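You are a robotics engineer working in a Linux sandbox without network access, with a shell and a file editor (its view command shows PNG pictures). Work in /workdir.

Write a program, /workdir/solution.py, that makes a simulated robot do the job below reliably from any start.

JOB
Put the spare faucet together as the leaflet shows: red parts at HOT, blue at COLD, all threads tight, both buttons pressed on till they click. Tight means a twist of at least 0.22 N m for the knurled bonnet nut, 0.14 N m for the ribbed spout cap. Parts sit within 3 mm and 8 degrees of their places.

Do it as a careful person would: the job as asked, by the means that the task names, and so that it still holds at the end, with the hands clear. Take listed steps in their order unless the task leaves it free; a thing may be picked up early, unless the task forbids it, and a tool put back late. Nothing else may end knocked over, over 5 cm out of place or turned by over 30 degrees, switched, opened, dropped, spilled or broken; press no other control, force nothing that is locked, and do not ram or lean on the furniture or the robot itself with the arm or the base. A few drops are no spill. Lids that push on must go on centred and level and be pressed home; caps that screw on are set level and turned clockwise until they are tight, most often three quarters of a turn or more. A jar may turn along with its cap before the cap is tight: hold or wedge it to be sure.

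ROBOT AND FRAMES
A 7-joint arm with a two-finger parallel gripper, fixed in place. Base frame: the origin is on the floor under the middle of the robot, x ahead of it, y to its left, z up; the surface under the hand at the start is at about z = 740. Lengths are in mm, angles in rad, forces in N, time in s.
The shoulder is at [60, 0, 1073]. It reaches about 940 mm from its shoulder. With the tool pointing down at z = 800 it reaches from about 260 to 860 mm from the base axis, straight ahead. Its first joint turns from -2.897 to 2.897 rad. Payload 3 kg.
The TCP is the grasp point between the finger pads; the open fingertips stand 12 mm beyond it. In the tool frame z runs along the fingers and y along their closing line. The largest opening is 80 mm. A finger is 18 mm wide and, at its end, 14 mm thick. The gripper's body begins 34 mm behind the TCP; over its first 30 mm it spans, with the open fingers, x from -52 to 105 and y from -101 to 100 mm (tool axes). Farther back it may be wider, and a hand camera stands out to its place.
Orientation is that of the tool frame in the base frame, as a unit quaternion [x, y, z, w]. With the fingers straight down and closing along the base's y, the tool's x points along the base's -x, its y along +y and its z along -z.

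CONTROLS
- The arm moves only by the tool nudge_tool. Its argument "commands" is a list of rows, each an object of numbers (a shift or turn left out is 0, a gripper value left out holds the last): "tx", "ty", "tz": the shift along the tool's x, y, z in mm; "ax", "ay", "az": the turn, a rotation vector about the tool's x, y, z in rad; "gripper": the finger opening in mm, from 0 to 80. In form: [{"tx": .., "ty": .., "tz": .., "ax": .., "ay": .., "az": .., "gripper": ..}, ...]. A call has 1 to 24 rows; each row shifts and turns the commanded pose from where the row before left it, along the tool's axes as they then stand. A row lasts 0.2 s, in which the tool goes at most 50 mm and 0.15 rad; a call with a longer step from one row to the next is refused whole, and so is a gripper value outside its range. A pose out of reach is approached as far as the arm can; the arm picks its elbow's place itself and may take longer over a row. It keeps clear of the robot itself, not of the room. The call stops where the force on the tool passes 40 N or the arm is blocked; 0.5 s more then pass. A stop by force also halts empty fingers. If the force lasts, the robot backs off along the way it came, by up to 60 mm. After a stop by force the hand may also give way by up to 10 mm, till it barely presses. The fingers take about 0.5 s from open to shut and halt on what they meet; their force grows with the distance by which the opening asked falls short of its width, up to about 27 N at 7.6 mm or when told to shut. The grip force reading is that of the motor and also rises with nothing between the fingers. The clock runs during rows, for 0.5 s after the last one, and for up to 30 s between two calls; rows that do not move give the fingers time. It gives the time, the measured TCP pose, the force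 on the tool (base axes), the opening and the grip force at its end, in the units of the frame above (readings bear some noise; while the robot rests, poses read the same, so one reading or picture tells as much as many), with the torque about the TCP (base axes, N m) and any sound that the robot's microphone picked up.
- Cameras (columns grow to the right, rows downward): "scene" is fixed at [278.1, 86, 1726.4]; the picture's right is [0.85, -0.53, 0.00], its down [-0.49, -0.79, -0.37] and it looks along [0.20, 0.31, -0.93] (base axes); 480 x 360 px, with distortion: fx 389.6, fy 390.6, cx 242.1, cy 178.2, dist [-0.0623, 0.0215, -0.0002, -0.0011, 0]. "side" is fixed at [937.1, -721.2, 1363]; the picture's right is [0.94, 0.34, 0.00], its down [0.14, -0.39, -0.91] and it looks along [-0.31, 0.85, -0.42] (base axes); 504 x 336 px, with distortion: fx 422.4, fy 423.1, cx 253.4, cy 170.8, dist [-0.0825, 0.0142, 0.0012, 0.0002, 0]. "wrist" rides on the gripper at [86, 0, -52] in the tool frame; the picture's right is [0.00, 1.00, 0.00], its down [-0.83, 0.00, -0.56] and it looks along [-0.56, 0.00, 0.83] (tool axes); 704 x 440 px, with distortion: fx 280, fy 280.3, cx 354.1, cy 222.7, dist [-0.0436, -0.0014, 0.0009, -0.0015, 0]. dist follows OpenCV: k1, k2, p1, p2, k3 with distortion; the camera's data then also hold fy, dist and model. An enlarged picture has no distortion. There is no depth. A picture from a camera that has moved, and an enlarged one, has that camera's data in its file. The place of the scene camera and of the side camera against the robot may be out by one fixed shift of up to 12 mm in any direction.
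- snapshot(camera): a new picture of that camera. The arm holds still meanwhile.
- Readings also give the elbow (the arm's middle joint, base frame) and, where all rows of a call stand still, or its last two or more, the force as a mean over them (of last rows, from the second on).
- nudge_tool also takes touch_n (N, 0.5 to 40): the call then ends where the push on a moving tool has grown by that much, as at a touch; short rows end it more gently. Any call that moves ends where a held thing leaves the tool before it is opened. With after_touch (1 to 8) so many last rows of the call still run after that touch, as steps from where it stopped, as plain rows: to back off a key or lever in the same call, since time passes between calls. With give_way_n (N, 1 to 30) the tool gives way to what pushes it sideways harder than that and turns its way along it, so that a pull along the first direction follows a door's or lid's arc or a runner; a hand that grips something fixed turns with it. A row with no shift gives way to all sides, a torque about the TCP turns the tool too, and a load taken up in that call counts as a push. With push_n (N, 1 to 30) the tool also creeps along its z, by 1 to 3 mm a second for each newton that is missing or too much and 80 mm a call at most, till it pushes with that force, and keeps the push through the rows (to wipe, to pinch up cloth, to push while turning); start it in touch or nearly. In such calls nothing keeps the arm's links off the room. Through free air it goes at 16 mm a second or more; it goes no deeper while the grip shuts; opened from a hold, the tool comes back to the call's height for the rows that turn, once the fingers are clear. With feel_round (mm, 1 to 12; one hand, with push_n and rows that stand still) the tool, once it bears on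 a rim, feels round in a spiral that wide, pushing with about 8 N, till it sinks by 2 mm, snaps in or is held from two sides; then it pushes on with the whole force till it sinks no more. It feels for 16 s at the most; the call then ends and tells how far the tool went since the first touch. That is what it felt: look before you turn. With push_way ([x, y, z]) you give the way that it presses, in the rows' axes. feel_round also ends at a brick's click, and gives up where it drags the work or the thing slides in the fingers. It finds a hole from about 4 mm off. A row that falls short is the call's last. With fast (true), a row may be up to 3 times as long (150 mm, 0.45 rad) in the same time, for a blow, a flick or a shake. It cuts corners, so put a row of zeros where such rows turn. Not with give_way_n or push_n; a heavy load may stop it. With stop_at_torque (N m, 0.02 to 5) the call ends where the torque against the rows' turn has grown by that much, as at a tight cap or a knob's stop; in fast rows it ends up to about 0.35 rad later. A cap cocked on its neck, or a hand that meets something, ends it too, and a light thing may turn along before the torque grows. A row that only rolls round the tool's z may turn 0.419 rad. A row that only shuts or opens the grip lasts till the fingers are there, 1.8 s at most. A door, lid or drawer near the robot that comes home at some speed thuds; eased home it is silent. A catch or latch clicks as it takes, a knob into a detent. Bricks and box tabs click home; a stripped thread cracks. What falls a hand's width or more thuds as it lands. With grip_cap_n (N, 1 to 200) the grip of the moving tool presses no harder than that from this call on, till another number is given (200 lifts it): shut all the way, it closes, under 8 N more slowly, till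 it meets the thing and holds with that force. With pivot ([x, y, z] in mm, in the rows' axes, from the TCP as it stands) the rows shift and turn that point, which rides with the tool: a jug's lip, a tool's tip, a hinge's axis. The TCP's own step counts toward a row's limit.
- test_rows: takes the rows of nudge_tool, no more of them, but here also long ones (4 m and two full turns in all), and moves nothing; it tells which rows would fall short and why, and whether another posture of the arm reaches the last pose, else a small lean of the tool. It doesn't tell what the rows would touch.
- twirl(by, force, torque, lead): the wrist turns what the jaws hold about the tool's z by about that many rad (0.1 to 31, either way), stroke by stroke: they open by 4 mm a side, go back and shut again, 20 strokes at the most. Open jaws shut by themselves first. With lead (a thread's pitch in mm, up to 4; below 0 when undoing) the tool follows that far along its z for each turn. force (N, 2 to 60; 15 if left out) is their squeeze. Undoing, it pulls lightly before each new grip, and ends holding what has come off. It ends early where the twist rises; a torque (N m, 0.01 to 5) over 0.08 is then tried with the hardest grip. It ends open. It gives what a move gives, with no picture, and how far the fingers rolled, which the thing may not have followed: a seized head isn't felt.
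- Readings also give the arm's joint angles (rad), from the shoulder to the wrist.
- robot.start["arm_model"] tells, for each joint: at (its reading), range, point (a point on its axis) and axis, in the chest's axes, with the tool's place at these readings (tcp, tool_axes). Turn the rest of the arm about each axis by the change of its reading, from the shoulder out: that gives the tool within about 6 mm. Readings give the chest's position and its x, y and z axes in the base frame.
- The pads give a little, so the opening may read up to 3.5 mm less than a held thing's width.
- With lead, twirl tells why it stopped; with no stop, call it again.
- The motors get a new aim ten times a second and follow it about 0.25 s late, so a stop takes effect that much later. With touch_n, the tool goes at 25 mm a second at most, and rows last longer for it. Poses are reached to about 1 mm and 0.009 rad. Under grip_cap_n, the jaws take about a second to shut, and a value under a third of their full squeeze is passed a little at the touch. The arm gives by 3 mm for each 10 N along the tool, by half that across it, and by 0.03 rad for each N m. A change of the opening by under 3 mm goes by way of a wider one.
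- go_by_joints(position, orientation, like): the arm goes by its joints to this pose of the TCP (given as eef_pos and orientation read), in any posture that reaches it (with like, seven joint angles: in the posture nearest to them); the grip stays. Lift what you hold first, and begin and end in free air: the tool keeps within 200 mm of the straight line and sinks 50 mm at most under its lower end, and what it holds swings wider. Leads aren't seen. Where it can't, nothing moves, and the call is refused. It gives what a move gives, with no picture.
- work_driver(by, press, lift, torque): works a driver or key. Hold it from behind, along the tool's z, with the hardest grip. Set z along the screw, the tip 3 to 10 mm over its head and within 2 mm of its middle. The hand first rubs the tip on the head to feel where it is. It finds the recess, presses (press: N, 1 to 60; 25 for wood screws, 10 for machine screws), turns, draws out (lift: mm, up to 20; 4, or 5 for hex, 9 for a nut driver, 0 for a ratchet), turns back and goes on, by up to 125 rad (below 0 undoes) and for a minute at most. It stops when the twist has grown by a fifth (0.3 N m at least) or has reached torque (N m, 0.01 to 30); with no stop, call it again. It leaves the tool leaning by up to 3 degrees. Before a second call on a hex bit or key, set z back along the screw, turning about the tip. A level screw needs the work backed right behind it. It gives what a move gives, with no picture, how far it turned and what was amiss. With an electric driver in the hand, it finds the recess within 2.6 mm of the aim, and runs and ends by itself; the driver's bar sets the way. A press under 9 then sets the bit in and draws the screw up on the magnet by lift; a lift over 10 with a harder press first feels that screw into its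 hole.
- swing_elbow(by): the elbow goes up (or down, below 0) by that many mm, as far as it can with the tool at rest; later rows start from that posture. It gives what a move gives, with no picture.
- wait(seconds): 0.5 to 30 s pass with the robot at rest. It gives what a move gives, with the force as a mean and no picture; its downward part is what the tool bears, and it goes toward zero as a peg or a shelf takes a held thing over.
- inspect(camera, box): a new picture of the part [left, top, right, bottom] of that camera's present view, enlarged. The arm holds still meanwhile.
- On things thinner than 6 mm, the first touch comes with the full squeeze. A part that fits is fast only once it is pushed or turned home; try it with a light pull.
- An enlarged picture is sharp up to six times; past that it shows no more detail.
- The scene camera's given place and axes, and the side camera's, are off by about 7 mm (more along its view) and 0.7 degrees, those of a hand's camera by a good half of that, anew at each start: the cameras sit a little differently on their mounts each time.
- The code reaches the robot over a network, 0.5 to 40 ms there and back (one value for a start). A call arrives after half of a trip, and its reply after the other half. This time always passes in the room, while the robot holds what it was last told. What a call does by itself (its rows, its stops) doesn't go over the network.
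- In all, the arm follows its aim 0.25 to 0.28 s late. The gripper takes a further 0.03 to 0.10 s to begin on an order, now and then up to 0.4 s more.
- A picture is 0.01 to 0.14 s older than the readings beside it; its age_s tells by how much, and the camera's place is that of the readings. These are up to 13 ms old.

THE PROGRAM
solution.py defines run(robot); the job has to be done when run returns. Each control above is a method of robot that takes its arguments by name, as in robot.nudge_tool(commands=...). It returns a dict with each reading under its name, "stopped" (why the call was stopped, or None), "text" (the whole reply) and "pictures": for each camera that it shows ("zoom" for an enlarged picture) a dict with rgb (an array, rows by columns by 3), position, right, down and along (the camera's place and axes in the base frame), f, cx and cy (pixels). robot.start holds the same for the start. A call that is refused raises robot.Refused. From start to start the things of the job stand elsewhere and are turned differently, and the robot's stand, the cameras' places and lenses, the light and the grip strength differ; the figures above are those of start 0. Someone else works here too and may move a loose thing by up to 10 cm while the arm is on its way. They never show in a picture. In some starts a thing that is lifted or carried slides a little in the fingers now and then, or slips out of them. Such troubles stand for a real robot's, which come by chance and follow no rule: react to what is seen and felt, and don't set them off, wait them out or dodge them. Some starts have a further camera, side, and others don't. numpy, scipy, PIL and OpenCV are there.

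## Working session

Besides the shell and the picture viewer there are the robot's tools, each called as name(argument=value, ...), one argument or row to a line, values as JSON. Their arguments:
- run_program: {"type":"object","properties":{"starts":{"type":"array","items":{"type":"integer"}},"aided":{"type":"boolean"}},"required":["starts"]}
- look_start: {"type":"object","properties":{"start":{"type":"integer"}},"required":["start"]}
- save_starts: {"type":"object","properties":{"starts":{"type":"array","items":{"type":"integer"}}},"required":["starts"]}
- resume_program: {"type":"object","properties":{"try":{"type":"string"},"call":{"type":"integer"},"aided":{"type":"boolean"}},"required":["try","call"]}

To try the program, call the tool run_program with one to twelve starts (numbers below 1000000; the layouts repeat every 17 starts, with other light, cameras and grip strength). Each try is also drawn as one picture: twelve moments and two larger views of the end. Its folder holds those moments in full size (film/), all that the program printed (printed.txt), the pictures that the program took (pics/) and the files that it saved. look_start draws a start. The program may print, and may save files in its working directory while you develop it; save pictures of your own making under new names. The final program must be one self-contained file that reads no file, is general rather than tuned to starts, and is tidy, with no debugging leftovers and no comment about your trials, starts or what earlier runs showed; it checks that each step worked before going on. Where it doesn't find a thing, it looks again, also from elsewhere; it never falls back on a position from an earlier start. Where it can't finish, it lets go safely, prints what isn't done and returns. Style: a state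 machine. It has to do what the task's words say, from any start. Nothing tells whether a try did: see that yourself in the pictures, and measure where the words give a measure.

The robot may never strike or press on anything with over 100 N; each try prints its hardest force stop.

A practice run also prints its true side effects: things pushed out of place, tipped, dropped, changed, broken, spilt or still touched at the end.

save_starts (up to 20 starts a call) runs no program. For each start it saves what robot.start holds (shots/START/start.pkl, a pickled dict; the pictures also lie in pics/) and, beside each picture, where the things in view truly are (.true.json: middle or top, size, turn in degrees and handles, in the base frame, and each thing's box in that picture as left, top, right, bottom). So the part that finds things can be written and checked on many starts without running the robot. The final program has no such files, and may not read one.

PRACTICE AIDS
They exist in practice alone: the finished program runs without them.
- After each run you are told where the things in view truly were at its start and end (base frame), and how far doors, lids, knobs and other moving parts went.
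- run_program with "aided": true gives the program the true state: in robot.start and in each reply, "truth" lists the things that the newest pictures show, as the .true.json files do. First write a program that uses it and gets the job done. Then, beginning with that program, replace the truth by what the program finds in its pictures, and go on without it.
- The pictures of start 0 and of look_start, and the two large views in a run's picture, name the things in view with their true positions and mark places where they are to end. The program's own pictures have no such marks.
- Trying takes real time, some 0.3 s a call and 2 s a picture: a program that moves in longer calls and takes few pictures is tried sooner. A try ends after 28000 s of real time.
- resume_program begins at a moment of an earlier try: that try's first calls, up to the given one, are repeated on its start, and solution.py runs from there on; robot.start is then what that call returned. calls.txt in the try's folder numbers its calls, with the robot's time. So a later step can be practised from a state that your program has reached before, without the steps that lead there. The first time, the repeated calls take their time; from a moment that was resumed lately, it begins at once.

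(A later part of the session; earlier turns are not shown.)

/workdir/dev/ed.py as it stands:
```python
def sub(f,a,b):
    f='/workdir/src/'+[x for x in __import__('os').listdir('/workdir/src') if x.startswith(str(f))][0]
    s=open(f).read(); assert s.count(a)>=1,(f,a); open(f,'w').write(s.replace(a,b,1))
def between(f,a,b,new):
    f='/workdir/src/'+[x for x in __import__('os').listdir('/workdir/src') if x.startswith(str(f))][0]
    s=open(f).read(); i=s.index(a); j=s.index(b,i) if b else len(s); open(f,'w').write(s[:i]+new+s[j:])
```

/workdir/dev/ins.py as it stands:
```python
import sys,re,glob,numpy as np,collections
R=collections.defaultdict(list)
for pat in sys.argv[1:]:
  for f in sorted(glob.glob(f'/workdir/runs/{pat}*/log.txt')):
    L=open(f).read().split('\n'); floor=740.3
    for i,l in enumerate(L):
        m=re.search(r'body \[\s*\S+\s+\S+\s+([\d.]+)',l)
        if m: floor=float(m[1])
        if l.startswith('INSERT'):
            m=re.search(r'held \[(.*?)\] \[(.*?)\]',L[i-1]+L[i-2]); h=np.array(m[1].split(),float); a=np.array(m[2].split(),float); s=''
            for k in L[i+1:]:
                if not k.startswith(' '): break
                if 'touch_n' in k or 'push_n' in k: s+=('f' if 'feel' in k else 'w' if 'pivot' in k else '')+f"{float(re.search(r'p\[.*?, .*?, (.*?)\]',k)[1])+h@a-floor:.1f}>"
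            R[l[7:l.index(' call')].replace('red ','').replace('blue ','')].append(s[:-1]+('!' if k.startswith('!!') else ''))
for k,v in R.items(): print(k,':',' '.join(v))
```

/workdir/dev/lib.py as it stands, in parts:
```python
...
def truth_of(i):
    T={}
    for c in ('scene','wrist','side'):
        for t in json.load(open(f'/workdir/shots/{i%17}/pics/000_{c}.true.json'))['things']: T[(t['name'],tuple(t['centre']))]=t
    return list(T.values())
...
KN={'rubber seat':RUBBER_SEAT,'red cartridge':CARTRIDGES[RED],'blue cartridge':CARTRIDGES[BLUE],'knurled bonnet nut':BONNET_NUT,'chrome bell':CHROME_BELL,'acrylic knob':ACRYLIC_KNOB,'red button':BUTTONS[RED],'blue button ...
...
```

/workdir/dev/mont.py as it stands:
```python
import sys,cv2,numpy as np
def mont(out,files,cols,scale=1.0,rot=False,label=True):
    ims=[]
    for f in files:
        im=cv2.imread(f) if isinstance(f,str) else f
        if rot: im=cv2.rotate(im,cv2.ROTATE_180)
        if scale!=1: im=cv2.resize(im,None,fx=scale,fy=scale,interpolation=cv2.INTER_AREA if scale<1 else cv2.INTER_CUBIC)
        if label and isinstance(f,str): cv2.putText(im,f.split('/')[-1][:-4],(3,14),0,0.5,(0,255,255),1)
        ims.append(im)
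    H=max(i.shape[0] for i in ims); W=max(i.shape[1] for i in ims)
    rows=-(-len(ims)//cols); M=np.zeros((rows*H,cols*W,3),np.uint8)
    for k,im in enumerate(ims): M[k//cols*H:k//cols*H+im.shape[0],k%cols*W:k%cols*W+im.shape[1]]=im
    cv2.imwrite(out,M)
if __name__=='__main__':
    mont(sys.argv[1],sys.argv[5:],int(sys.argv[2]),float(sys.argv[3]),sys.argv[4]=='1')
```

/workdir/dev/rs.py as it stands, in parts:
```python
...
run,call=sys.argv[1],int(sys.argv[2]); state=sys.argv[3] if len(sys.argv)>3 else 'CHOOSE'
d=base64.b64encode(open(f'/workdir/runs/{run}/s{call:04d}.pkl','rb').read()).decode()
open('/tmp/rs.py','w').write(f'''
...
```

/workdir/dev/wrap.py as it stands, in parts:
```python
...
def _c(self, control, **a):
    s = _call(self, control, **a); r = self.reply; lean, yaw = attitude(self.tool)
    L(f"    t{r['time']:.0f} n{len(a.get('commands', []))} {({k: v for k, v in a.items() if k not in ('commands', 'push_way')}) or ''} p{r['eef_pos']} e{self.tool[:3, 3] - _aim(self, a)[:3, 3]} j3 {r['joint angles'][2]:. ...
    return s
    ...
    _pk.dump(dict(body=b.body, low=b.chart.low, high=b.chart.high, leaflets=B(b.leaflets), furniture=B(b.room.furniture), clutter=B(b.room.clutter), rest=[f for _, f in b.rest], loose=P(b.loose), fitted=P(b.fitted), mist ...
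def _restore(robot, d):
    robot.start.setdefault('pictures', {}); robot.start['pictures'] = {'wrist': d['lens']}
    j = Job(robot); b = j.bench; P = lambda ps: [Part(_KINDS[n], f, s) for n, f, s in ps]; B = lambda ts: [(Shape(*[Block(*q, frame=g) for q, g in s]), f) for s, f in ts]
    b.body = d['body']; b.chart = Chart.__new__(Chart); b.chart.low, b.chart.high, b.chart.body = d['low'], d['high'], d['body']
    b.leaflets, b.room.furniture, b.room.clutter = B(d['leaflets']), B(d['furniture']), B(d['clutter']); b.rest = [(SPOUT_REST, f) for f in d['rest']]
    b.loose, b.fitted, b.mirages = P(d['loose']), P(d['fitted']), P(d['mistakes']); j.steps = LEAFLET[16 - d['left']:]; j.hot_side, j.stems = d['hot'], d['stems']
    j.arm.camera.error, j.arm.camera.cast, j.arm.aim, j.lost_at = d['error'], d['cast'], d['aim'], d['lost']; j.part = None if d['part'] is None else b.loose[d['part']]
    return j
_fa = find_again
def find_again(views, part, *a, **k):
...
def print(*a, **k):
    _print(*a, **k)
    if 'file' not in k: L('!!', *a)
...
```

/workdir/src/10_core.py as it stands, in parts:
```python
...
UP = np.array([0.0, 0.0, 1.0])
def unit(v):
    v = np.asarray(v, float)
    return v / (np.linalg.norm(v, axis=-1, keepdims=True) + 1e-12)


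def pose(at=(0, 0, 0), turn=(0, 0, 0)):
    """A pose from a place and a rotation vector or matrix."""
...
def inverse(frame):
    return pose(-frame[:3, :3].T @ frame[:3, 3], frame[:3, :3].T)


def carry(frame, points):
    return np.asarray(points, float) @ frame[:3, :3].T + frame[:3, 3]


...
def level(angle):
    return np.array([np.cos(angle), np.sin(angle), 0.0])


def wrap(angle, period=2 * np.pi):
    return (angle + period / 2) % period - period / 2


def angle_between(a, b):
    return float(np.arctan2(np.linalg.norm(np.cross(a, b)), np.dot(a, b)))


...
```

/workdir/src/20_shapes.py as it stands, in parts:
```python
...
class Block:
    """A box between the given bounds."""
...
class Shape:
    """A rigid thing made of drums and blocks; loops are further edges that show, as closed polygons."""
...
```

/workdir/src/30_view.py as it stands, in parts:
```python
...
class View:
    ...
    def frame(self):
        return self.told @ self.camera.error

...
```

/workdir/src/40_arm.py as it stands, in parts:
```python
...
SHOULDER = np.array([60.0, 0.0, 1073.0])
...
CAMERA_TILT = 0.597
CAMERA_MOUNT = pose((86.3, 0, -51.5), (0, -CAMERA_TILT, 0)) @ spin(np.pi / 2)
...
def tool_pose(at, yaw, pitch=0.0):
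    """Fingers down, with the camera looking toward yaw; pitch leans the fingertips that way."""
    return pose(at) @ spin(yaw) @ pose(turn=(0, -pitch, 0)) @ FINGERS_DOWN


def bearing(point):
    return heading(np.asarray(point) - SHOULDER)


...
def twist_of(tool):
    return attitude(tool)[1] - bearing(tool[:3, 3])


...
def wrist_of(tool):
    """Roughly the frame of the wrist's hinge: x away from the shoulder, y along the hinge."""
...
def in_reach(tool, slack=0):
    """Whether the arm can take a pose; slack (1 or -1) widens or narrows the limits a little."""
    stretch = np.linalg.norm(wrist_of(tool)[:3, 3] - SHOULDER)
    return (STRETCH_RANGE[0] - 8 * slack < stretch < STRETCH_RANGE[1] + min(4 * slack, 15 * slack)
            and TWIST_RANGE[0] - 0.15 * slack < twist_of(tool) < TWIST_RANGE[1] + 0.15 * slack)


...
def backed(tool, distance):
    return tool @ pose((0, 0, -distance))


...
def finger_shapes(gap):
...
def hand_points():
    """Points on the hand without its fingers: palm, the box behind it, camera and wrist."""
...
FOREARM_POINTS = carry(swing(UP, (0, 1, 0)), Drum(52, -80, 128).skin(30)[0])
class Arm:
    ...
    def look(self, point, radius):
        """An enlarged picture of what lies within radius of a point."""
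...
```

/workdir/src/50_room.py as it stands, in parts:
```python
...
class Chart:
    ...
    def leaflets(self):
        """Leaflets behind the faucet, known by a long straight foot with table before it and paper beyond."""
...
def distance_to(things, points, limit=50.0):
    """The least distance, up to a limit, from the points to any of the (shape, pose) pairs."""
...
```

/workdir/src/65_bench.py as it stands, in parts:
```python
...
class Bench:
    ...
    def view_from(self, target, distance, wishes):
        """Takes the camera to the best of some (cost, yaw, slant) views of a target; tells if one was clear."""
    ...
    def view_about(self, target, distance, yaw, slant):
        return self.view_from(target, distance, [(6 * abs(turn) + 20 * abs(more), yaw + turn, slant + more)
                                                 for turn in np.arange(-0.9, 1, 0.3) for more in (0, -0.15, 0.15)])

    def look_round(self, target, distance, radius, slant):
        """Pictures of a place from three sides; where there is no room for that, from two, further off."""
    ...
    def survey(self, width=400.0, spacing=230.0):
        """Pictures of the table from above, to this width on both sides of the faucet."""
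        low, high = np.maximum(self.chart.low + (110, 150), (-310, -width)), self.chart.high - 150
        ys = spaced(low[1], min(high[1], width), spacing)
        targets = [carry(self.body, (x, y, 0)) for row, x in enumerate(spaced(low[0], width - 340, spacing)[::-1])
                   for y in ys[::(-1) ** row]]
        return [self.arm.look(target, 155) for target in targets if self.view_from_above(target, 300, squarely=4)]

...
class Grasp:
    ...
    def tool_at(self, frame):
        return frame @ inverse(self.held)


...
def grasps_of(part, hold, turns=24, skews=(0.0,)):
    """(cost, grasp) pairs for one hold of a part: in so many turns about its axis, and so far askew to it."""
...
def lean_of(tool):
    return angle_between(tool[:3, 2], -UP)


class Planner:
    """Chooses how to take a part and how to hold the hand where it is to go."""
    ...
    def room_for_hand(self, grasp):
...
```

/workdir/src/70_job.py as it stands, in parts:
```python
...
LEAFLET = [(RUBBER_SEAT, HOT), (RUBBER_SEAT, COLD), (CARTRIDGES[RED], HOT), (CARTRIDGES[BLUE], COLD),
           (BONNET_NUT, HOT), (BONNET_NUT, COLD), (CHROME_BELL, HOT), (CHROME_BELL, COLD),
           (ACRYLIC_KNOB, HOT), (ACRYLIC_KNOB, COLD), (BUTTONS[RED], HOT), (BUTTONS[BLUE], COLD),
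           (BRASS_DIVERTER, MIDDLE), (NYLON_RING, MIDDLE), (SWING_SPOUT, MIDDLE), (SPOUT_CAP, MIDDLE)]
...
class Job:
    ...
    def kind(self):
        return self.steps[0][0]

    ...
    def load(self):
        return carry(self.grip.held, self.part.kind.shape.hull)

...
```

```bash
cd /workdir; grep -n "force\|short\|block" runs/020_start5/log.txt | cut -c1-250; cat runs/020_start5/printed.txt | cut -c1-300; grep -n "^CHOOSE red cartridge call115" -A14 runs/020_start5/log.txt | cut -c1-200
```

```text
108:    t129 n7 {'touch_n': 6} p[610.1, 357.1, 818.5] e[-0.22  0.28  7.89] j3 -0.0 yaw3.14 lean0.00 F[-0.3, -0.5, 0.4] Mz-0.01 g16.2/26.6  stopped in row 7: the force on the tool changed by as much as was aske
155:    t194 n7 {'touch_n': 6} p[610.3, 153.4, 820.2] e[ 0.22 -0.27 10.59] j3 0.1 yaw2.88 lean0.01 F[-0.4, -0.9, 1.4] Mz0.03 g16.0/26.8  stopped in row 5: the force on the tool changed by as much as was aske
156:    t195 n3 {'push_n': 8, 'feel_round': 3} p[609.8, 153.4, 818.4] e[-0.5  0.  -1.8] j3 0.1 yaw2.88 lean0.01 F[-1.0, 0.3, 0.9] Mz-0.01 g16.0/27.3  stopped in row 3: the force on the tool passed its limit at 40 N (the 
SEARCH: no red cartridge is to be found
Not done: red cartridge on the HOT post; blue cartridge on the COLD post; bonnet nut on the HOT post; bonnet nut on the COLD post; chrome bell on the HOT post; chrome bell on the COLD post; acrylic knob on the HOT post; acrylic knob on the COLD post; red button on the HOT post; blue button on the CO
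real 656s cpu 254s pics 121 MB 416
169:CHOOSE red cartridge call115
170-LOCATE red cartridge call115
171-  again red cartridge [0. 0. 0.] 0.00
172-  => part red cartridge [318.88  31.81 740.36] yaw-0.0 tilt0.0 h0.0 score 0.77 TRUE d[-0.12 -0.19  0.61] {'size': [25.0, 25.0, 47.0], 'yaw': 175.0, 'tilt': 0, 'foot_top_z': [740.0, 787.0]}
173-SEARCH red cartridge call115
174-    t211 n8  p[348.3, -2.7, 948.6] e[ 0.55  0.25 -0.53] j3 -0.3 yaw-0.87 lean0.40 F[-0.9, -0.6, 0.0] Mz-0.01 g79.6/0.0  
175-  pic 47 by look_round
176-    t214 n12  p[331.9, 36.8, 952.4] e[ 0.72 -0.53 -1.14] j3 -0.2 yaw0.42 lean0.25 F[-1.2, 0.2, 0.6] Mz-0.02 g79.6/0.1  
177-  pic 48 by look_round
178-  body [610.09 255.06 740.36] yaw0.0 tilt0.0 err [-0.23  2.64  0.53] clutter 16 leaflets 1 rest 1
179-   stock blue button [466.13  42.41 740.36] yaw-0.0 tilt0.0 0.91
180-   stock spout [709.34 247.79 743.6 ] yaw-95.7 tilt13.5 0.90
181-   stock bonnet nut [492.62 129.28 740.36] yaw0.0 tilt0.0 0.89
182-   stock red button [374.36 420.77 740.36] yaw-0.0 tilt0.0 0.86
183-   stock nylon ring [706.24 348.4  740.36] yaw-0.0 tilt0.0 0.86
```

```bash
cd /workdir; cat dev/t12.py; cat dev/show.py; python3 - <<'E'
import json,glob
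import numpy as np
exec(open('/workdir/dev/lib.py').read())
for i in range(17):
    ts=truth_of(i)
    r=[(round(float(np.hypot(t['centre'][0]-60,t['centre'][1]))),t['name'],t['centre'][:2]) for t in ts if any(t['name'].endswith(k) for k in KN) or 'spout' in t['name']]
    r.sort()
    print(i,len(r),r[:2],r[-2:])
E
```

```text
exec(open('/workdir/dev/lib.py').read())
class Rb: pass
KINDS={k.name:k for k,_ in LEAFLET}
def job_of(i):
    vs=load(RUNS[i]); sv,cv=split(i,vs); r=Rb(); r.start=pickle.load(open(f'shots/{i}/start.pkl','rb')); j=Job(r); b=j.bench; b.body=body_of(RUNS[i]); b.draw_chart(sv); j.sv=sv
    f=f'/tmp/stock{i}.pkl'
    if not os.path.exists(f):
        b.take_stock(sv[1:],j.wanted,RUBBER_SEAT); pickle.dump(([(p.kind.name,p.frame,p.score) for p in b.loose],[x for _,x in b.rest]),open(f,'wb'))
    l,r=pickle.load(open(f,'rb')); b.loose=[Part(KINDS[n],x,s) for n,x,s in l]; b.rest=[(SPOUT_REST,x) for x in r]
    b.room.clutter=Chart(b.body,sv[1:]).clutter(b.things()+b.leaflets)
    return j
if __name__=='__main__' and sys.argv[0].endswith('t12.py'):
  for i in map(int,sys.argv[1:]):
    j=job_of(i); b=j.bench; T=truth_of(i); o=f'{i}:'
    for k,post in LEAFLET:
        ps=[p for p in b.loose if p.kind is k]
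        if not ps: o+=f' [{k.name} missing]'; continue
        p=ps[0]; e=min(np.linalg.norm(p.middle-t['centre']) for t in T if KN.get(t['name'],SWING_SPOUT) is p.kind); t0=time.time()
        pl=Planner(b,p); seat=j.post(post)@spin(np.pi); g=pl.to_fit(seat); park=g is None; g=g or pl.to_park(); dt=time.time()-t0
        l=lean_of(g.tool_at(p.frame)) if g else 9; room=pl.room_for_hand(g) if g else 0
        if e>3 or park or l>.25 or room<3 or dt>5: o+=f" [{p.kind.name} {p.middle[:2].round()} b{carry(inverse(b.body),p.middle)[:2].round()} e{e:.0f} lean{l:.2f} room{room:.1f} {dt:.0f}s"+(' PARK %.1f %.1f'%pl.righting(g)[1:] if park and g else '')+']'
        b.loose.remove(p); b.fitted.append(Part(k,raised(seat,k.home)))
    print(o,flush=True)
exec(open('/workdir/dev/lib.py').read())
KINDS={k.name:k for k,_ in LEAFLET}
def show(items,cols=4,w=440,tints=False,out='view/a.png',over=True):
    ims=[]
    for run,ns in items:
        notes=pickle.load(open(f'runs/{run}/notes.pkl','rb')) if os.path.exists(f'runs/{run}/notes.pkl') else {}
        for v in load(run,ns):
            im=bgr(v)
            if v.number in notes and over: im=draw(v,[(KINDS[notes[v.number][0]].shape,notes[v.number][1])])
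            for im in [im]+[PAL[v.tints]]*tints:
                im=cv2.resize(im,(w,w*440//704),interpolation=cv2.INTER_AREA); cv2.putText(im,f'{run} {v.number}',(2,12),0,.45,(0,255,255)); ims.append(im)
    mont(out,ims,cols)
if __name__=='__main__' and sys.argv[0].endswith('show.py'):
    items=[]; o={}
    for a in sys.argv[1:]:
        if '=' in a: o[a.split('=')[0]]=int(a.split('=')[1])
        elif '_' in a: items.append((a,[]))
        elif '-' in a: items[-1][1].extend(range(int(a.split('-')[0]),int(a.split('-')[1])+1))
        else: items[-1][1].append(int(a))
    show(items,**o)
0 16 [(341, 'blue button', [393.0, 74.0]), (366, 'rubber seat', [404.0, 124.0])] [(720, 'acrylic knob', [682.0, 363.0]), (807, 'rubber seat', [662.0, 538.0])]
1 16 [(345, 'red cartridge', [225.0, 303.0]), (425, 'red button', [90.0, 424.0])] [(745, 'ribbed spout cap', [370.0, 677.0]), (849, 'rubber seat', [383.0, 785.0])]
2 16 [(267, 'acrylic knob', [327.0, 16.0]), (304, 'knurled bonnet nut', [291.0, 198.0])] [(807, 'red button', [652.0, 549.0]), (886, 'chrome bell', [730.0, 579.0])]
3 16 [(286, 'knurled bonnet nut', [330.0, -93.0]), (360, 'acrylic knob', [351.0, -212.0])] [(691, 'brass diverter', [751.0, -17.0]), (727, 'acrylic knob', [777.0, -123.0])]
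4 16 [(307, 'knurled bonnet nut', [365.0, -37.0]), (314, 'rubber seat', [372.0, 33.0])] [(676, 'chrome bell', [732.0, 72.0]), (714, 'acrylic knob', [690.0, 337.0])]
5 16 [(261, 'red cartridge', [319.0, 32.0]), (378, 'rubber seat', [355.0, 237.0])] [(721, 'chrome bell', [630.0, 441.0]), (734, 'nylon ring', [706.0, 348.0])]
6 16 [(388, 'nylon ring', [74.0, -388.0]), (431, 'knurled bonnet nut', [228.0, -397.0])] [(765, 'knurled bonnet nut', [529.0, -604.0]), (832, 'chrome bell', [509.0, -701.0])]
7 16 [(407, 'red cartridge', [206.0, 380.0]), (480, 'knurled bonnet nut', [137.0, 474.0])] [(750, 'ribbed spout cap', [460.0, 635.0]), (786, 'chrome bell', [139.0, 782.0])]
8 16 [(366, 'blue button', [421.0, 59.0]), (471, 'acrylic knob', [521.0, 98.0])] [(795, 'ribbed spout cap', [797.0, 297.0]), (827, 'blue cartridge', [798.0, 374.0])]
9 16 [(327, 'nylon ring', [351.0, 150.0]), (344, 'swing spout', [328.0, 215.0])] [(670, 'knurled bonnet nut', [705.0, 180.0]), (762, 'blue cartridge', [695.0, 422.0])]
10 16 [(286, 'acrylic knob', [207.0, 245.0]), (310, 'rubber seat', [166.0, 291.0])] [(685, 'chrome bell', [640.0, 364.0]), (700, 'chrome bell', [234.0, 678.0])]
11 16 [(407, 'red cartridge', [243.0, 364.0]), (423, 'chrome bell', [424.0, 215.0])] [(797, 'knurled bonnet nut', [451.0, 694.0]), (864, 'chrome bell', [313.0, 826.0])]
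12 16 [(333, 'rubber seat', [329.0, 197.0]), (389, 'swing spout', [391.0, 205.0])] [(658, 'brass diverter', [504.0, 486.0]), (715, 'knurled bonnet nut', [610.0, 457.0])]
13 16 [(355, 'swing spout', [-6.0, -349.0]), (365, 'knurled bonnet nut', [176.0, -346.0])] [(781, 'red button', [439.0, -683.0]), (808, 'rubber seat', [4.0, -806.0])]
14 16 [(349, 'knurled bonnet nut', [322.0, 230.0]), (384, 'nylon ring', [147.0, 374.0])] [(766, 'rubber seat', [183.0, 756.0]), (773, 'chrome bell', [333.0, 723.0])]
15 16 [(401, 'blue button', [461.0, -12.0]), (415, 'nylon ring', [444.0, -157.0])] [(804, 'chrome bell', [781.0, 355.0]), (864, 'red button', [813.0, 424.0])]
16 16 [(301, 'ribbed spout cap', [250.0, 234.0]), (361, 'chrome bell', [383.0, 162.0])] [(712, 'nylon ring', [649.0, 400.0]), (802, 'chrome bell', [638.0, 556.0])]
```

```bash
cd /workdir; grep -n "^!!" runs/020_start13/log.txt runs/020_start1/log.txt | cut -c1-200; grep -n "^INSERT rubber" -A9 runs/020_start13/log.txt | cut -c1-210 | head -60; python3 dev/ins.py 019 020 | cut -c1-250
```

```text
runs/020_start13/log.txt:117:!! INSERT: the rubber seat did not go on
runs/020_start13/log.txt:354:!! CARRY: a move fell short (stopped in row 8: the held thing left the tool; the commanded pose is now the measured one)
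runs/020_start13/log.txt:723:!! GRASP: the fingers met something beside the acrylic knob
runs/020_start13/log.txt:1060:!! CARRY: a move fell short (stopped in row 1: the held thing left the tool; the commanded pose is now the measured one)
runs/020_start13/log.txt:1210:!! The faucet is put together.
runs/020_start13/log.txt:1211:!! real 1302s cpu 203s pics 204 MB 371
runs/020_start1/log.txt:858:!! GRASP: the fingers met something beside the spout
runs/020_start1/log.txt:897:!! GRASP: the fingers met something beside the spout
runs/020_start1/log.txt:1202:!! The faucet is put together.
runs/020_start1/log.txt:1203:!! real 1359s cpu 216s pics 212 MB 384
108:INSERT rubber seat call75
109-    t115 n2  p[353.4, -610.4, 825.1] e[-0.87 -0.81  0.62] j3 0.4 yaw-0.27 lean0.19 F[0.3, -0.4, -0.6] Mz-0.03 g17.1/24.8  
110-    t116 n1  p[353.9, -610.1, 825.3] e[-0.37 -0.51  0.82] j3 0.4 yaw-0.26 lean0.18 F[0.1, -0.2, -0.5] Mz0.01 g17.1/24.8  
111-    t116 n1  p[354.1, -610.1, 824.0] e[-0.17 -0.51 -0.48] j3 0.4 yaw-0.26 lean0.18 F[0.6, 0.0, 0.1] Mz0.04 g17.1/24.8  
112-    t117 n1  p[354.1, -610.1, 823.7] e[-0.17 -0.51 -0.78] j3 0.4 yaw-0.26 lean0.18 F[-1.2, -0.9, 0.3] Mz0.01 g17.1/25.1  
113-    t118 n7 {'touch_n': 6} p[353.8, -610.0, 819.8] e[-0.47 -0.41 11.62] j3 0.4 yaw-0.26 lean0.18 F[-0.2, -0.2, 0.1] Mz0.01 g17.1/24.3  stopped in row 5: the force on the tool changed by as much as was aske
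114-    t123 n3 {'push_n': 8, 'feel_round': 3} p[355.5, -609.7, 819.8] e[1.7 0.3 0. ] j3 0.4 yaw-0.27 lean0.19 F[0.0, 0.9, 1.6] Mz0.01 g17.1/24.8  stopped in row 3: the force on the tool passed its limit at 40 
115-    t124 n9 {'touch_n': 6} p[355.3, -609.8, 819.7] e[-0.2  -0.1  21.52] j3 0.4 yaw-0.27 lean0.19 F[0.7, 0.9, 0.0] Mz-0.01 g17.1/24.7  stopped in row 2: the force on the tool changed by as much as was aske
116-    t125 n4  p[355.7, -610.4, 850.4] e[ 0.4  -0.6  -0.08] j3 0.4 yaw-0.27 lean0.19 F[0.4, 0.4, -1.2] Mz-0.02 g17.1/25.1  
117-!! INSERT: the rubber seat did not go on
--
184:INSERT rubber seat call115
185-    t194 n2  p[356.8, -611.0, 825.2] e[-0.07 -1.03 -0.79] j3 -0.1 yaw-2.35 lean0.00 F[-0.8, 0.2, 0.2] Mz0.01 g16.1/24.9  
186-    t195 n1  p[357.6, -610.5, 825.6] e[ 0.73 -0.53 -0.39] j3 -0.1 yaw-2.35 lean0.01 F[0.7, -0.8, -0.3] Mz-0.01 g16.1/25.0  
187-    t196 n1  p[357.7, -610.0, 826.2] e[ 0.83 -0.03  0.21] j3 -0.1 yaw-2.36 lean0.00 F[-0.3, -0.3, 0.7] Mz0.0 g16.1/24.9  
188-    t196 n1  p[357.2, -610.1, 825.6] e[ 0.33 -0.13 -0.39] j3 -0.1 yaw-2.36 lean0.00 F[-0.3, 0.2, 0.2] Mz0.0 g16.1/24.6  
189-    t198 n7 {'touch_n': 6} p[357.0, -610.0, 818.2] e[ 0.13 -0.03  8.51] j3 -0.1 yaw-2.36 lean0.00 F[0.3, 0.9, 1.2] Mz0.03 g16.1/25.2  stopped in row 6: the force on the tool changed by as much as was aske
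190-    t199 n1  p[356.9, -610.0, 818.2] e[-0.1  0.   0. ] j3 -0.1 yaw-2.36 lean0.00 F[1.0, -0.2, 0.2] Mz0.02 g25.2/0.0  
191-    t200 n4  p[358.0, -610.8, 862.3] e[ 1.08 -0.77 -0.9 ] j3 -0.1 yaw-2.36 lean0.00 F[0.5, -0.3, 0.1] Mz0.03 g25.2/0.1  
192-CHECK rubber seat call122
193-    t202 n4  p[322.3, -638.2, 895.6] e[-0.38  1.9  -0.21] j3 0.0 yaw-2.42 lean0.35 F[-0.4, 0.2, -0.5] Mz0.0 g79.9/0.0  
--
232:INSERT rubber seat call146
233-    t242 n2  p[152.8, -609.7, 827.6] e[-0.49  0.52  1.2 ] j3 -0.4 yaw-2.62 lean0.01 F[0.2, 0.2, 0.5] Mz0.0 g16.4/24.9  
234-    t243 n1  p[153.1, -609.6, 827.6] e[-0.19  0.62  1.2 ] j3 -0.4 yaw-2.62 lean0.00 F[-0.2, -0.1, -0.1] Mz0.0 g16.4/25.2  
235-    t243 n1  p[153.1, -609.6, 826.3] e[-0.19  0.62 -0.1 ] j3 -0.4 yaw-2.62 lean0.01 F[0.4, -0.5, 1.3] Mz-0.01 g16.4/25.2  
236-    t244 n1  p[154.5, -609.9, 826.5] e[1.21 0.32 0.1 ] j3 -0.4 yaw-2.62 lean0.00 F[-0.1, -0.5, 0.4] Mz0.03 g16.4/25.1  
237-    t245 n7 {'touch_n': 6} p[153.8, -610.2, 820.5] e[ 0.51  0.02 10.4 ] j3 -0.3 yaw-2.62 lean0.00 F[-0.2, 0.4, 0.8] Mz0.01 g16.4/25.4  stopped in row 5: the force on the tool changed by as much as was aske
238-    t252 n3 {'push_n': 8, 'feel_round': 3} p[151.9, -610.3, 818.3] e[-1.9 -0.1 -2.2] j3 -0.3 yaw-2.61 lean0.01 F[0.8, -0.3, -0.3] Mz-0.01 g16.4/24.8  stopped in row 3: it sank and bears again, or is held fr
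239-    t253 n1  p[151.8, -610.2, 818.2] e[-0.1  0.1 -0.1] j3 -0.3 yaw-2.61 lean0.01 F[-0.3, -0.3, 1.1] Mz0.02 g25.6/0.1  
240-    t254 n4  p[150.6, -608.9, 863.0] e[-1.08  1.27 -0.3 ] j3 -0.4 yaw-2.61 lean0.01 F[0.0, -0.4, -0.1] Mz-0.01 g25.6/0.0  
241-CHECK rubber seat call154
rubber seat : 62.9 63.9 61.8 63.5 63.3 61.9 62.2 61.8 63.8 64.2>f62.1 62.8 61.8 61.2 61.0 64.1>f61.9 62.8 64.7>f64.7>64.6! 61.5 63.4>f61.2 62.6 63.9>f62.0 61.8 62.7 60.9 63.6>f61.8
cartridge : 53.9 54.2 55.5 54.2 54.0 54.5 54.0 53.9 63.6>f54.3 64.4>f53.8 65.3>f55.1 64.7>f54.5 54.0 54.3 64.1>f53.8 77.1>f77.1>77.1! 77.7>f77.5>77.5! 77.0>f77.2>77.1! 78.2>f78.3>78.1! 76.6>f76.9>76.7! 77.3>f77.6>77.5! 77.1>f77.4>77.6! 77.9>f77.9>77.
bonnet nut : 63.1 66.1>f63.2 63.8 63.8 63.8 63.3 63.7 63.6 63.7 63.6 63.7 63.7 63.8 63.3 63.6 63.4 63.5 63.4 63.6
chrome bell : 47.8>44.2 46.9>44.2 47.3>44.1 47.2>44.2 48.0>44.2 47.2>44.3 47.4>43.9 46.8>43.6 48.6>44.6 47.1>44.2 48.2>44.3 47.2>43.9 46.9>44.1 47.5>44.1 48.5>44.1 47.0>43.9 47.2>43.8
acrylic knob : 78.2 78.3 92.5>f93.1>w85.8>84.5! 78.0 92.2>f78.1 91.9>f77.9 92.3>f78.3 78.1 92.2>f77.8 77.8 77.8 91.9>f78.0 91.5>f77.5 92.1>f77.9 78.0
button : 96.0 99.2>f95.4 95.3 98.7>f94.2 95.3 95.2 99.2>f95.6 96.0 95.1 95.0 99.7>f95.4 95.5 96.8 95.2
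diverter : 72.2 90.0>f73.1 72.1 72.6 72.2 72.3 90.0>f72.3
nylon ring : 49.4 49.7 82.8>f49.9 49.0 50.0 82.6>f50.1 82.3>f49.5
spout : 52.6 52.8 52.9 52.5 82.1>f52.8 52.7 81.8>f53.1
spout cap : 88.8 88.8 88.9 88.7 88.9 91.0>f88.4 88.7
```

```bash
cd /workdir; ls runs/020_start2/s*.pkl | tail -22 | tr '\n' ' '; grep -n "^!!" runs/020_start2/log.txt | cut -c1-120 | head -5; grep "^PLAN\|^LOCATE\|=> part" runs/020_start2/log.txt | tail -32 | cut -c1-160 | head -12; python3 - <<'E'
import pickle
s=pickle.load(open('/workdir/shots/2/start.pkl','rb'))
print(s['arm_model'])
E
```

```text
runs/020_start2/s0261.pkl runs/020_start2/s0267.pkl runs/020_start2/s0328.pkl runs/020_start2/s0335.pkl runs/020_start2/s0358.pkl runs/020_start2/s0362.pkl runs/020_start2/s0365.pkl runs/020_start2/s0369.pkl runs/020_start2/s0372.pkl runs/020_start2/s0376.pkl runs/020_start2/s0379.pkl runs/020_start2/s0383.pkl runs/020_start2/s0386.pkl runs/020_start2/s0390.pkl runs/020_start2/s0393.pkl runs/020_start2/s0397.pkl runs/020_start2/s0400.pkl runs/020_start2/s0404.pkl runs/020_start2/s0407.pkl runs/020_start2/s0411.pkl runs/020_start2/s0414.pkl runs/020_start2/s0418.pkl 509:!! PLAN: there is no way to take the chrome bell
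523:!! PLAN: there is no way to take the chrome bell
537:!! PLAN: there is no way to take the chrome bell
551:!! PLAN: there is no way to take the chrome bell
565:!! PLAN: there is no way to take the chrome bell
  => part bonnet nut [559.98 203.61 799.06] yaw-15.0 tilt0.0 h58.7 score 0.89 TRUE d[-0.02  0.61  0.06] {'size': [36.0, 36.0, 14.0], 'yaw': -164.0, 'tilt': 0, '
LOCATE chrome bell call328
  => part chrome bell [526.71  60.79 740.38] yaw-0.0 tilt0.0 h0.0 score 0.86 TRUE d[-0.29 -0.21 -0.97] {'size': [48.0, 48.0, 33.0], 'yaw': -74.0, 'tilt': 0, 'fo
PLAN chrome bell call335
  => part chrome bell [560.04 406.22 783.71] yaw30.0 tilt0.0 h43.3 score 0.81 TRUE d[-0.96  0.22 -1.64] {'size': [48.0, 48.0, 33.0], 'yaw': -44.0, 'tilt': 0, 'f
LOCATE chrome bell call358
  => part chrome bell [730.04 579.67 740.38] yaw0.2 tilt0.0 h0.0 score 0.67 TRUE d[ 0.04  0.67 -0.97] {'size': [48.0, 48.0, 33.0], 'yaw': 117.0, 'tilt': 0, 'foo
PLAN chrome bell call362
LOCATE chrome bell call365
  => part chrome bell [730.06 579.61 740.38] yaw-0.1 tilt0.0 h0.0 score 0.66 TRUE d[ 0.06  0.61 -0.97] {'size': [48.0, 48.0, 33.0], 'yaw': 117.0, 'tilt': 0, 'fo
PLAN chrome bell call369
LOCATE chrome bell call372
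{'at': [1.03097, -0.17453, 0.01571, 2.1752, 0.00297, 1.14092, 1.04528], 'range': [[-2.86234, 2.86234], [-1.72788, 1.72788], [-2.86234, 2.86234], [0.10472, 3.03687], [-2.86234, 2.86234], [-0.57596, 3.12414], [-3.64774, 2.07694]], 'point': [[60.0, 0.0, 0.0], [60.0, 0.0, 0.0], [31.8, -47.1, 311.2], [72.4, 23.3, 325.5], [264.6, 355.1, 240.5], [264.6, 355.1, 240.5], [308.8, 431.2, 133.5]], 'axis': [[0.0, 0.0, 1.0], [-0.8578, 0.5141, 0.0], [-0.0893, -0.149, 0.9848], [-0.8656, 0.5007, -0.0027], [0.4561, 0.7863, -0.4167], [-0.865, 0.5018, 0.0], [0.0001, 0.0001, -1.0]], 'slides': [False, False, False, False, False, False, False], 'tcp': [308.8, 431.2, 33.5], 'tool_axes': [[-1.0, 0.0001, -0.0001], [0.0001, 1.0, 0.0001], [0.0001, 0.0001, -1.0]]}
```

```bash
cd /workdir; cat > dev/st.py <<'E'
exec(open('/workdir/dev/lib.py').read())
_KINDS = {k.name: k for k, _ in LEAFLET}
_w=open('/workdir/dev/wrap.py').read(); exec(_w[_w.index('def _restore'):_w.index('_fa = find_again')])
class Rb: pass
def state(run,call):
    d=pickle.load(open(f'/workdir/runs/{run}/s{call:04d}.pkl','rb')); r=Rb(); r.start=dict(d['reply']); r.start['joint angles']=[0]*7
    return _restore(r,d)
E
python3 - <<'E'
exec(open('/workdir/dev/st.py').read())
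j=state('020_start2',362); b=j.bench; p=j.part; pl=Planner(b,p)
print(carry(inverse(b.body),p.middle), b.chart.low,b.chart.high, [(f[:3,3],s.pieces[0].bounds[1]) for s,f in b.leaflets])
for top in (714,716,718,722,730):
    STRETCH_RANGE=(243,top)
    gs=grasps_of(p,p.kind.holds[0],48,[-0.2,-0.1,0,.1,.2])
    print(top,len(gs))
    o=[]
    for c,g in gs:
        t=g.tool_at(p.frame); r=pl.room_for_hand(g)
        o.append((round(r,1),round(np.linalg.norm(wrist_of(t)[:3,3]-SHOULDER)),round(lean_of(t),2),round(twist_of(t),2),g.opening))
    print(sorted(o,reverse=True)[:8])
E
grep -h "^    t" runs/0[12]*/log.txt | grep -i "reach" | cut -c1-260 | head
```

```text
[170.19 274.55  15.65] [-330. -675.] [321. 318.] [(array([727.97, 305.12, 740.38]), array([-207.,  213.])), (array([718.87, 299.57, 740.38]), array([-648., -390.]))]
714 124
[(np.float64(-1.5), 712, 0.67, np.float64(0.37), 52), (np.float64(-1.5), 711, 0.67, np.float64(0.37), 59), (np.float64(-1.5), 707, 0.77, np.float64(3.26), 52), (np.float64(-1.5), 706, 0.86, np.float64(3.3), 59), (np.float64(-1.5), 705, 0.86, np.float64(3.39), 59), (np.float64(-1.6), 709, 0.77, np.float64(3.31), 59), (np.float64(-1.6), 708, 0.86, np.float64(3.44), 52), (np.float64(-1.6), 708, 0.76, np.float64(3.22), 59)]
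716 150
[(np.float64(-1.5), 712, 0.67, np.float64(0.37), 52), (np.float64(-1.5), 711, 0.67, np.float64(0.37), 59), (np.float64(-1.5), 707, 0.77, np.float64(3.26), 52), (np.float64(-1.5), 706, 0.86, np.float64(3.3), 59), (np.float64(-1.5), 705, 0.86, np.float64(3.39), 59), (np.float64(-1.6), 715, 0.66, np.float64(3.48), 59), (np.float64(-1.6), 715, 0.66, np.float64(3.48), 52), (np.float64(-1.6), 714, 0.67, np.float64(3.32), 59)]
718 158
[(np.float64(-1.5), 712, 0.67, np.float64(0.37), 52), (np.float64(-1.5), 711, 0.67, np.float64(0.37), 59), (np.float64(-1.5), 707, 0.77, np.float64(3.26), 52), (np.float64(-1.5), 706, 0.86, np.float64(3.3), 59), (np.float64(-1.5), 705, 0.86, np.float64(3.39), 59), (np.float64(-1.6), 715, 0.66, np.float64(3.48), 59), (np.float64(-1.6), 715, 0.66, np.float64(3.48), 52), (np.float64(-1.6), 714, 0.67, np.float64(3.32), 59)]
722 236
[(np.float64(-1.5), 720, 0.58, np.float64(0.5), 52), (np.float64(-1.5), 712, 0.67, np.float64(0.37), 52), (np.float64(-1.5), 711, 0.67, np.float64(0.37), 59), (np.float64(-1.5), 707, 0.77, np.float64(3.26), 52), (np.float64(-1.5), 706, 0.86, np.float64(3.3), 59), (np.float64(-1.5), 705, 0.86, np.float64(3.39), 59), (np.float64(-1.6), 720, 0.58, np.float64(0.5), 59), (np.float64(-1.6), 720, 0.57, np.float64(0.21), 59)]
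730 354
[(np.float64(-1.4), 726, 0.48, np.float64(0.36), 59), (np.float64(-1.4), 724, 0.58, np.float64(0.63), 59), (np.float64(-1.5), 726, 0.48, np.float64(0.36), 52), (np.float64(-1.5), 724, 0.58, np.float64(0.63), 52), (np.float64(-1.5), 721, 0.58, np.float64(0.18), 59), (np.float64(-1.5), 721, 0.58, np.float64(0.18), 52), (np.float64(-1.5), 720, 0.58, np.float64(0.5), 52), (np.float64(-1.5), 712, 0.67, np.float64(0.37), 52)]
```

look_start(
  start=2,
)

```text
time: 0.0
eef_pos: [308.8, 431.2, 1106.7]
orientation: [0.0, 1.0, 0.0, 0.0]
force: [-0.7, 0.6, 0.7]
moment: [-0.02, 0.01, 0.01]
finger_gap: 79.9
grip_force: 0.2
joint angles: [1.031, -0.175, 0.016, 2.175, 0.003, 1.141, 1.045]
elbow: [71.8, 23.7, 1399.3]
chest position: [0.1, 0.1, 1073.1]
chest axes: [[1.0, 0.0, 0.0], [0.0, 1.0, 0.0], [0.0, 0.0, 1.0]]
pictures: runs/021_start2/pics/000_scene.png, runs/021_start2/pics/000_wrist.png, runs/021_start2/pics/000_side.png
```

```bash
cd /workdir; grep -n "^LOCATE chrome bell call358" -A10 runs/020_start2/log.txt | grep pic; n=$(grep "^LOCATE chrome bell call358" -A10 runs/020_start2/log.txt | grep pic | head -1 | awk '{print $2}'); python3 dev/show.py 020_start2 1 3-5 $n-$((n+1)) cols=3 w=520
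```

```text
503-  pic 94 by look_round
505-  pic 95 by look_round
```

View /workdir/view/a.png

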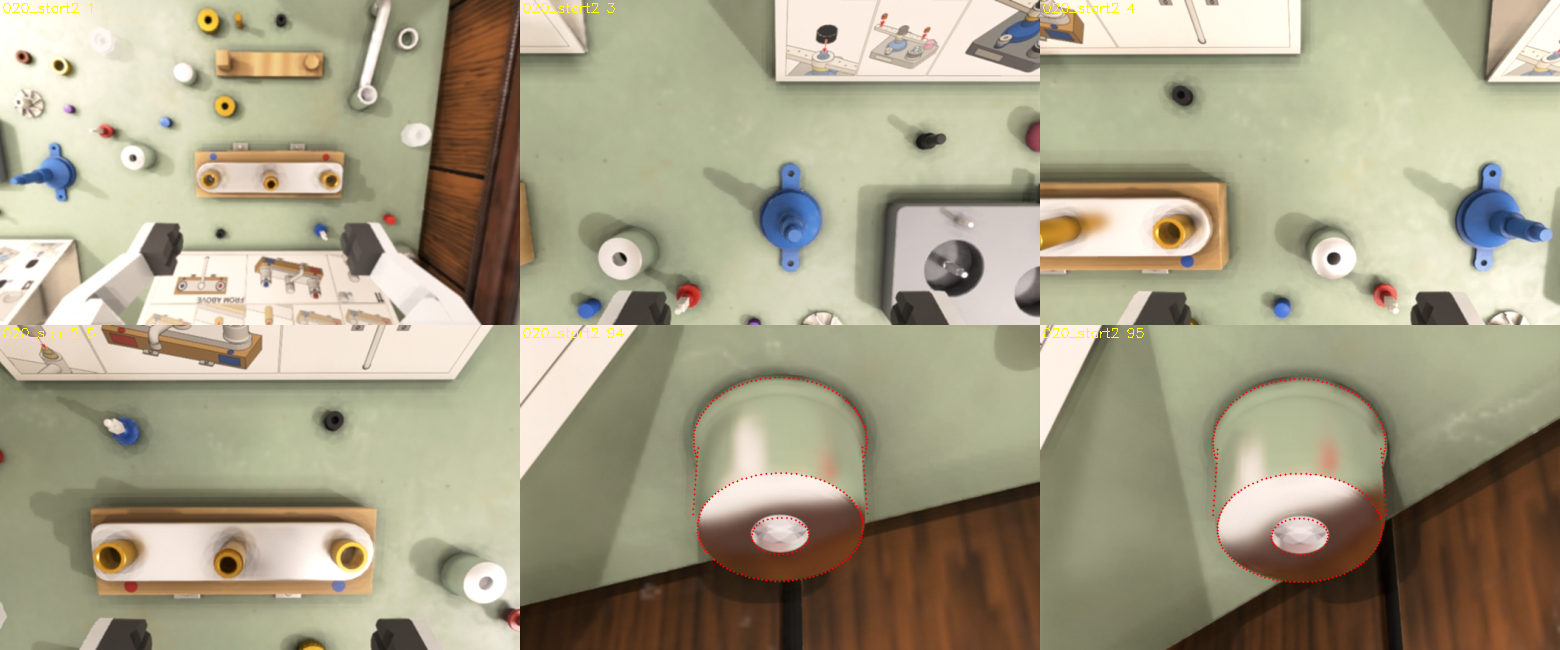

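```bash
cd /workdir; cat > dev/g1.py <<'E'
exec(open('/workdir/dev/st.py').read())
from scipy.optimize import differential_evolution
j=state('020_start2',362); b=j.bench; p=j.part; pl=Planner(b,p)
walls=b.chart.walls()
(s,f)=b.leaflets[0]; slope=s.pieces[0].frame
wedge=[(Shape(Block((0,330),s.pieces[0].bounds[1],(-300,0),frame=slope)),f)]
def make(x):
    a,skew,pitch,ox,oy,dz,h,gap=x
    closing=unit(level(a)+skew*UP); down=unit(closing[2]*closing-UP)
    t=pose(p.frame[:3,3]+h*UP,np.array([np.cross(closing,down),closing,down]).T)@pose(turn=(0,pitch,0))@pose((ox,oy,-dz))
    return t,gap
def terms(x):
    t,gap=make(x)
    fing=np.concatenate([f.skin for f in finger_shapes(round(gap))]); tips=carry(t,fing); hand=carry(t,hand_points())
    arm=np.concatenate([tips,hand,carry(wrist_of(t),FOREARM_POINTS)])
    tw=twist_of(t)
    return dict(reach=718-np.linalg.norm(wrist_of(t)[:3,3]-SHOULDER),wall=distance_to(walls,arm),leaf=distance_to(wedge,arm),table=3*(min(tips[:,2].min(),hand[:,2].min())-741),part=3*min(distance_to([p.thing],np.concatenate([carry(backed(t,d),fing) for d in (0,10,20)])),distance_to([p.thing],hand)),things=distance_to(pl.things,np.concatenate([tips,hand])),tw=100*min(tw+1.9,3.5-tw))
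for sk in (0.01,0.2,0.5):
  for a0,a1 in ((-1.6,1.6),(1.6,4.7)):
    r=differential_evolution(lambda x:-min(terms(x).values()),[(a0,a1),(-sk,sk),(-1.2,1.2),(-4,4),(-15,15),(0,9),(10,29),(52,80)],maxiter=50,popsize=12,seed=1,tol=0,polish=False)
    t,g=make(r.x); print(sk,round(-r.fun,1),r.x,{k:round(float(v),1) for k,v in terms(r.x).items()},round(lean_of(t),2),round(twist_of(t),2),flush=True)
E
time python3 dev/g1.py
```

```text
0.01 0.7 [-1.    0.    1.08  1.37  9.1   8.95 29.   64.01] {'reach': 10.2, 'wall': 0.7, 'leaf': 0.7, 'table': 19.0, 'part': 1.2, 'things': 1.2, 'tw': 48.7} 1.08 3.01
0.01 -3.9 [ 2.2  -0.01 -0.71  3.95 -7.73  8.75 26.93 67.53] {'reach': 13.2, 'wall': -3.9, 'leaf': -3.9, 'table': -3.9, 'part': 11.2, 'things': 17.9, 'tw': 183.0} 0.71 -0.07
0.2 3.0 [-0.89  0.2   1.13  2.9   6.26  8.66 28.97 65.74] {'reach': 6.1, 'wall': 3.0, 'leaf': 3.1, 'table': 8.8, 'part': 9.1, 'things': 7.6, 'tw': 25.6} 1.13 3.24
0.2 2.0 [ 2.52 -0.2  -0.66  2.73 13.91  8.97 28.76 73.36] {'reach': 13.8, 'wall': 2.1, 'leaf': 2.1, 'table': 5.7, 'part': 2.0, 'things': 28.7, 'tw': 219.1} 0.68 0.29
0.5 7.3 [-0.79  0.34  1.   -0.6   5.89  8.92 28.81 70.79] {'reach': 11.7, 'wall': 7.3, 'leaf': 7.4, 'table': 8.3, 'part': 10.4, 'things': 13.7, 'tw': 10.5} 1.03 3.39
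0.5 10.9 [ 2.62 -0.49 -0.63 -2.84  2.57  8.66 28.91 62.04] {'reach': 10.9, 'wall': 11.3, 'leaf': 11.8, 'table': 12.7, 'part': 18.0, 'things': 21.6, 'tw': 238.5} 0.76 0.48
real	2m49.711s
user	2m47.125s
sys	0m0.288s
```

```bash
cd /workdir; cat > dev/g2.py <<'E'
s=open('/workdir/dev/g1.py').read(); exec(s[:s.index('def make')])
top=p.frame[:3,3]+33*UP
res=[]
t0=time.time()
for gap,side in ((0,1),(40,1),(40,-1),(80,1),(80,-1)):
    fing=np.concatenate([f.skin for f in finger_shapes(gap)]); o=[]
    for tw in np.arange(-1.8,3.5,0.2):
        for lean in (0,0.15,0.3,0.45,0.6,0.75):
          for d in ((0,) if lean==0 else (-0.8,-0.4,0,0.4,0.8)):
            t=pose(turn=lean*np.cross(-UP,level(bearing(top)+d)))@tool_pose((0,0,0),bearing(top)+tw)
            tip=carry(t,finger_shapes(gap)[side>0].hull); t=pose(top-tip[tip[:,2]<tip[:,2].min()+1.5].mean(0))@t
            if not in_reach(t): continue
            tips=carry(t,fing); hand=carry(t,hand_points()); arm=np.concatenate([tips,hand,carry(wrist_of(t),FOREARM_POINTS)])
            if min(tips[:,2].min(),hand[:,2].min())<743: continue
            o.append((round(float(min(distance_to(walls+wedge,arm),distance_to(pl.things,arm))),1),round(float(tw),1),lean,d,round(np.linalg.norm(wrist_of(t)[:3,3]-SHOULDER))))
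    print(gap,side,sorted(o,reverse=True)[:5],time.time()-t0)
E
python3 dev/g2.py
```

```text
0 1 [(8.2, 0.6, 0.75, -0.4, 711), (6.8, 0.8, 0.75, -0.4, 712), (5.1, 0.8, 0.75, 0, 709), (2.1, 1.2, 0.75, 0, 709), (1.9, 1.4, 0.75, 0, 709)] 0.4335477352142334
40 1 [(5.1, -1.6, 0.6, 0.4, 701), (2.7, 0.4, 0.75, -0.4, 713), (1.8, -1.8, 0.75, 0.8, 711), (1.7, -1.6, 0.75, 0.8, 712), (-1.9, 0.2, 0.75, -0.4, 708)] 0.8177602291107178
40 -1 [(15.4, 0.8, 0.6, 0, 703), (13.9, 1.2, 0.45, 0, 711), (12.1, 1.0, 0.45, 0, 713), (10.0, 1.0, 0.6, 0, 700), (8.6, 0.6, 0.6, 0, 705)] 1.2852210998535156
80 1 [(3.2, -1.6, 0.45, 0.8, 712), (-0.1, -1.6, 0.3, 0, 710), (-1.1, -0.8, 0.6, -0.4, 694), (-3.0, -0.8, 0.45, 0, 705), (-3.1, -1.8, 0.45, 0.8, 712)] 1.6552865505218506
80 -1 [(13.0, 0.8, 0.45, 0.4, 706), (11.1, 1.0, 0.45, 0.8, 713), (9.2, 0.6, 0.6, 0.4, 697), (8.7, 0.8, 0.45, 0, 705), (8.0, 1.0, 0.45, 0.4, 702)] 2.1487045288085938
```

```bash
cd /workdir; python3 - <<'E'
exec(open('dev/ed.py').read())
between(65,'    def look_round(','    def survey(','''    def look_round(self, target, distance, radius, slant):
        """Pictures of a place from three sides; where there is no room for that, from any two."""
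        views = []
        for turn in (-1.3, 0.6, 2.5)[::1 if twist_of(self.arm.aim) < 0.6 else -1]:
            if self.view_about(target, distance, bearing(target) + turn, slant):
                views.append(self.arm.look(target, radius))
        for further in (20, 20, 60, 60, 130, 130):
            wishes = [(12 * abs(other - slant - 0.1), yaw, other)
                      for yaw, other in product(np.arange(18) * np.pi / 9, np.arange(7) * 0.15)
                      if all(angle_between(sight(yaw, other), target - view.eye) > slant for view in views)]
            if len(views) < 2 and self.view_from(target, distance + further, wishes):
                views.append(self.arm.look(target, radius))
        return views

''')
between(40,'def vantage(','def backed(','''def sight(yaw, slant):
    """The direction that looks down and toward yaw, at this slant from the vertical."""
    return np.sin(slant) * level(yaw) - np.cos(slant) * UP


def vantage(target, distance, yaw, slant, dip=-0.15):
    """The tool pose from which the camera has this sight of a target."""
    tool = tool_pose((0, 0, 0), yaw, slant - dip - CAMERA_TILT)
    return pose(target - distance * sight(yaw, slant) - carry(tool, CAMERA_MOUNT[:3, 3])) @ tool


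''')
E
ls runs/020_start12/s*.pkl | head -3; python3 - <<'E'
exec(open('/workdir/dev/lib.py').read())
for t in truth_of(12):
    if t['name'] not in KN: print(t['name'],t['centre'],t['size'],t.get('tilt'))
BC={0:(610,255),1:(392.4,540.9),2:(560,305),3:(576.3,-215.7),4:(660,105),5:(610,255),6:(255,-660),7:(321.8,682.1),8:(710,255),9:(610,155),10:(357.3,505.5),11:(392.7,611.3),12:(610,255),13:(255,-610),14:(321.9,611.5),15:(710,155),16:(560,305)}
for i in range(17):
    T=truth_of(i); d=lambda t:round(np.hypot(t['centre'][0]-BC[i][0],t['centre'][1]-BC[i][1]))
    print(i,'own max',max(d(t) for t in T if t['name'] in KN),'lying',[(t['name'],t['tilt']) for t in T if t['name'] in KN and t['tilt']>3],sorted((d(t),t['name']) for t in T if t['name'] not in KN and max(t['size'])<70 and d(t)>130)[:4])
E
```

```text
runs/020_start12/s0060.pkl
runs/020_start12/s0069.pkl
runs/020_start12/s0095.pkl
swing spout [391.0, 205.0, 761.0] [34.0, 180.0, 67.0] 12
0 own max 328 lying [] []
1 own max 357 lying [] []
2 own max 371 lying [] []
3 own max 346 lying [] []
4 own max 377 lying [] []
5 own max 386 lying [] []
6 own max 358 lying [] []
7 own max 345 lying [] []
8 own max 367 lying [] []
9 own max 352 lying [] []
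10 own max 352 lying [] []
11 own max 398 lying [] []
12 own max 354 lying [('rubber seat', 90)] []
13 own max 385 lying [] []
14 own max 382 lying [] []
15 own max 410 lying [] []
16 own max 334 lying [] []
```

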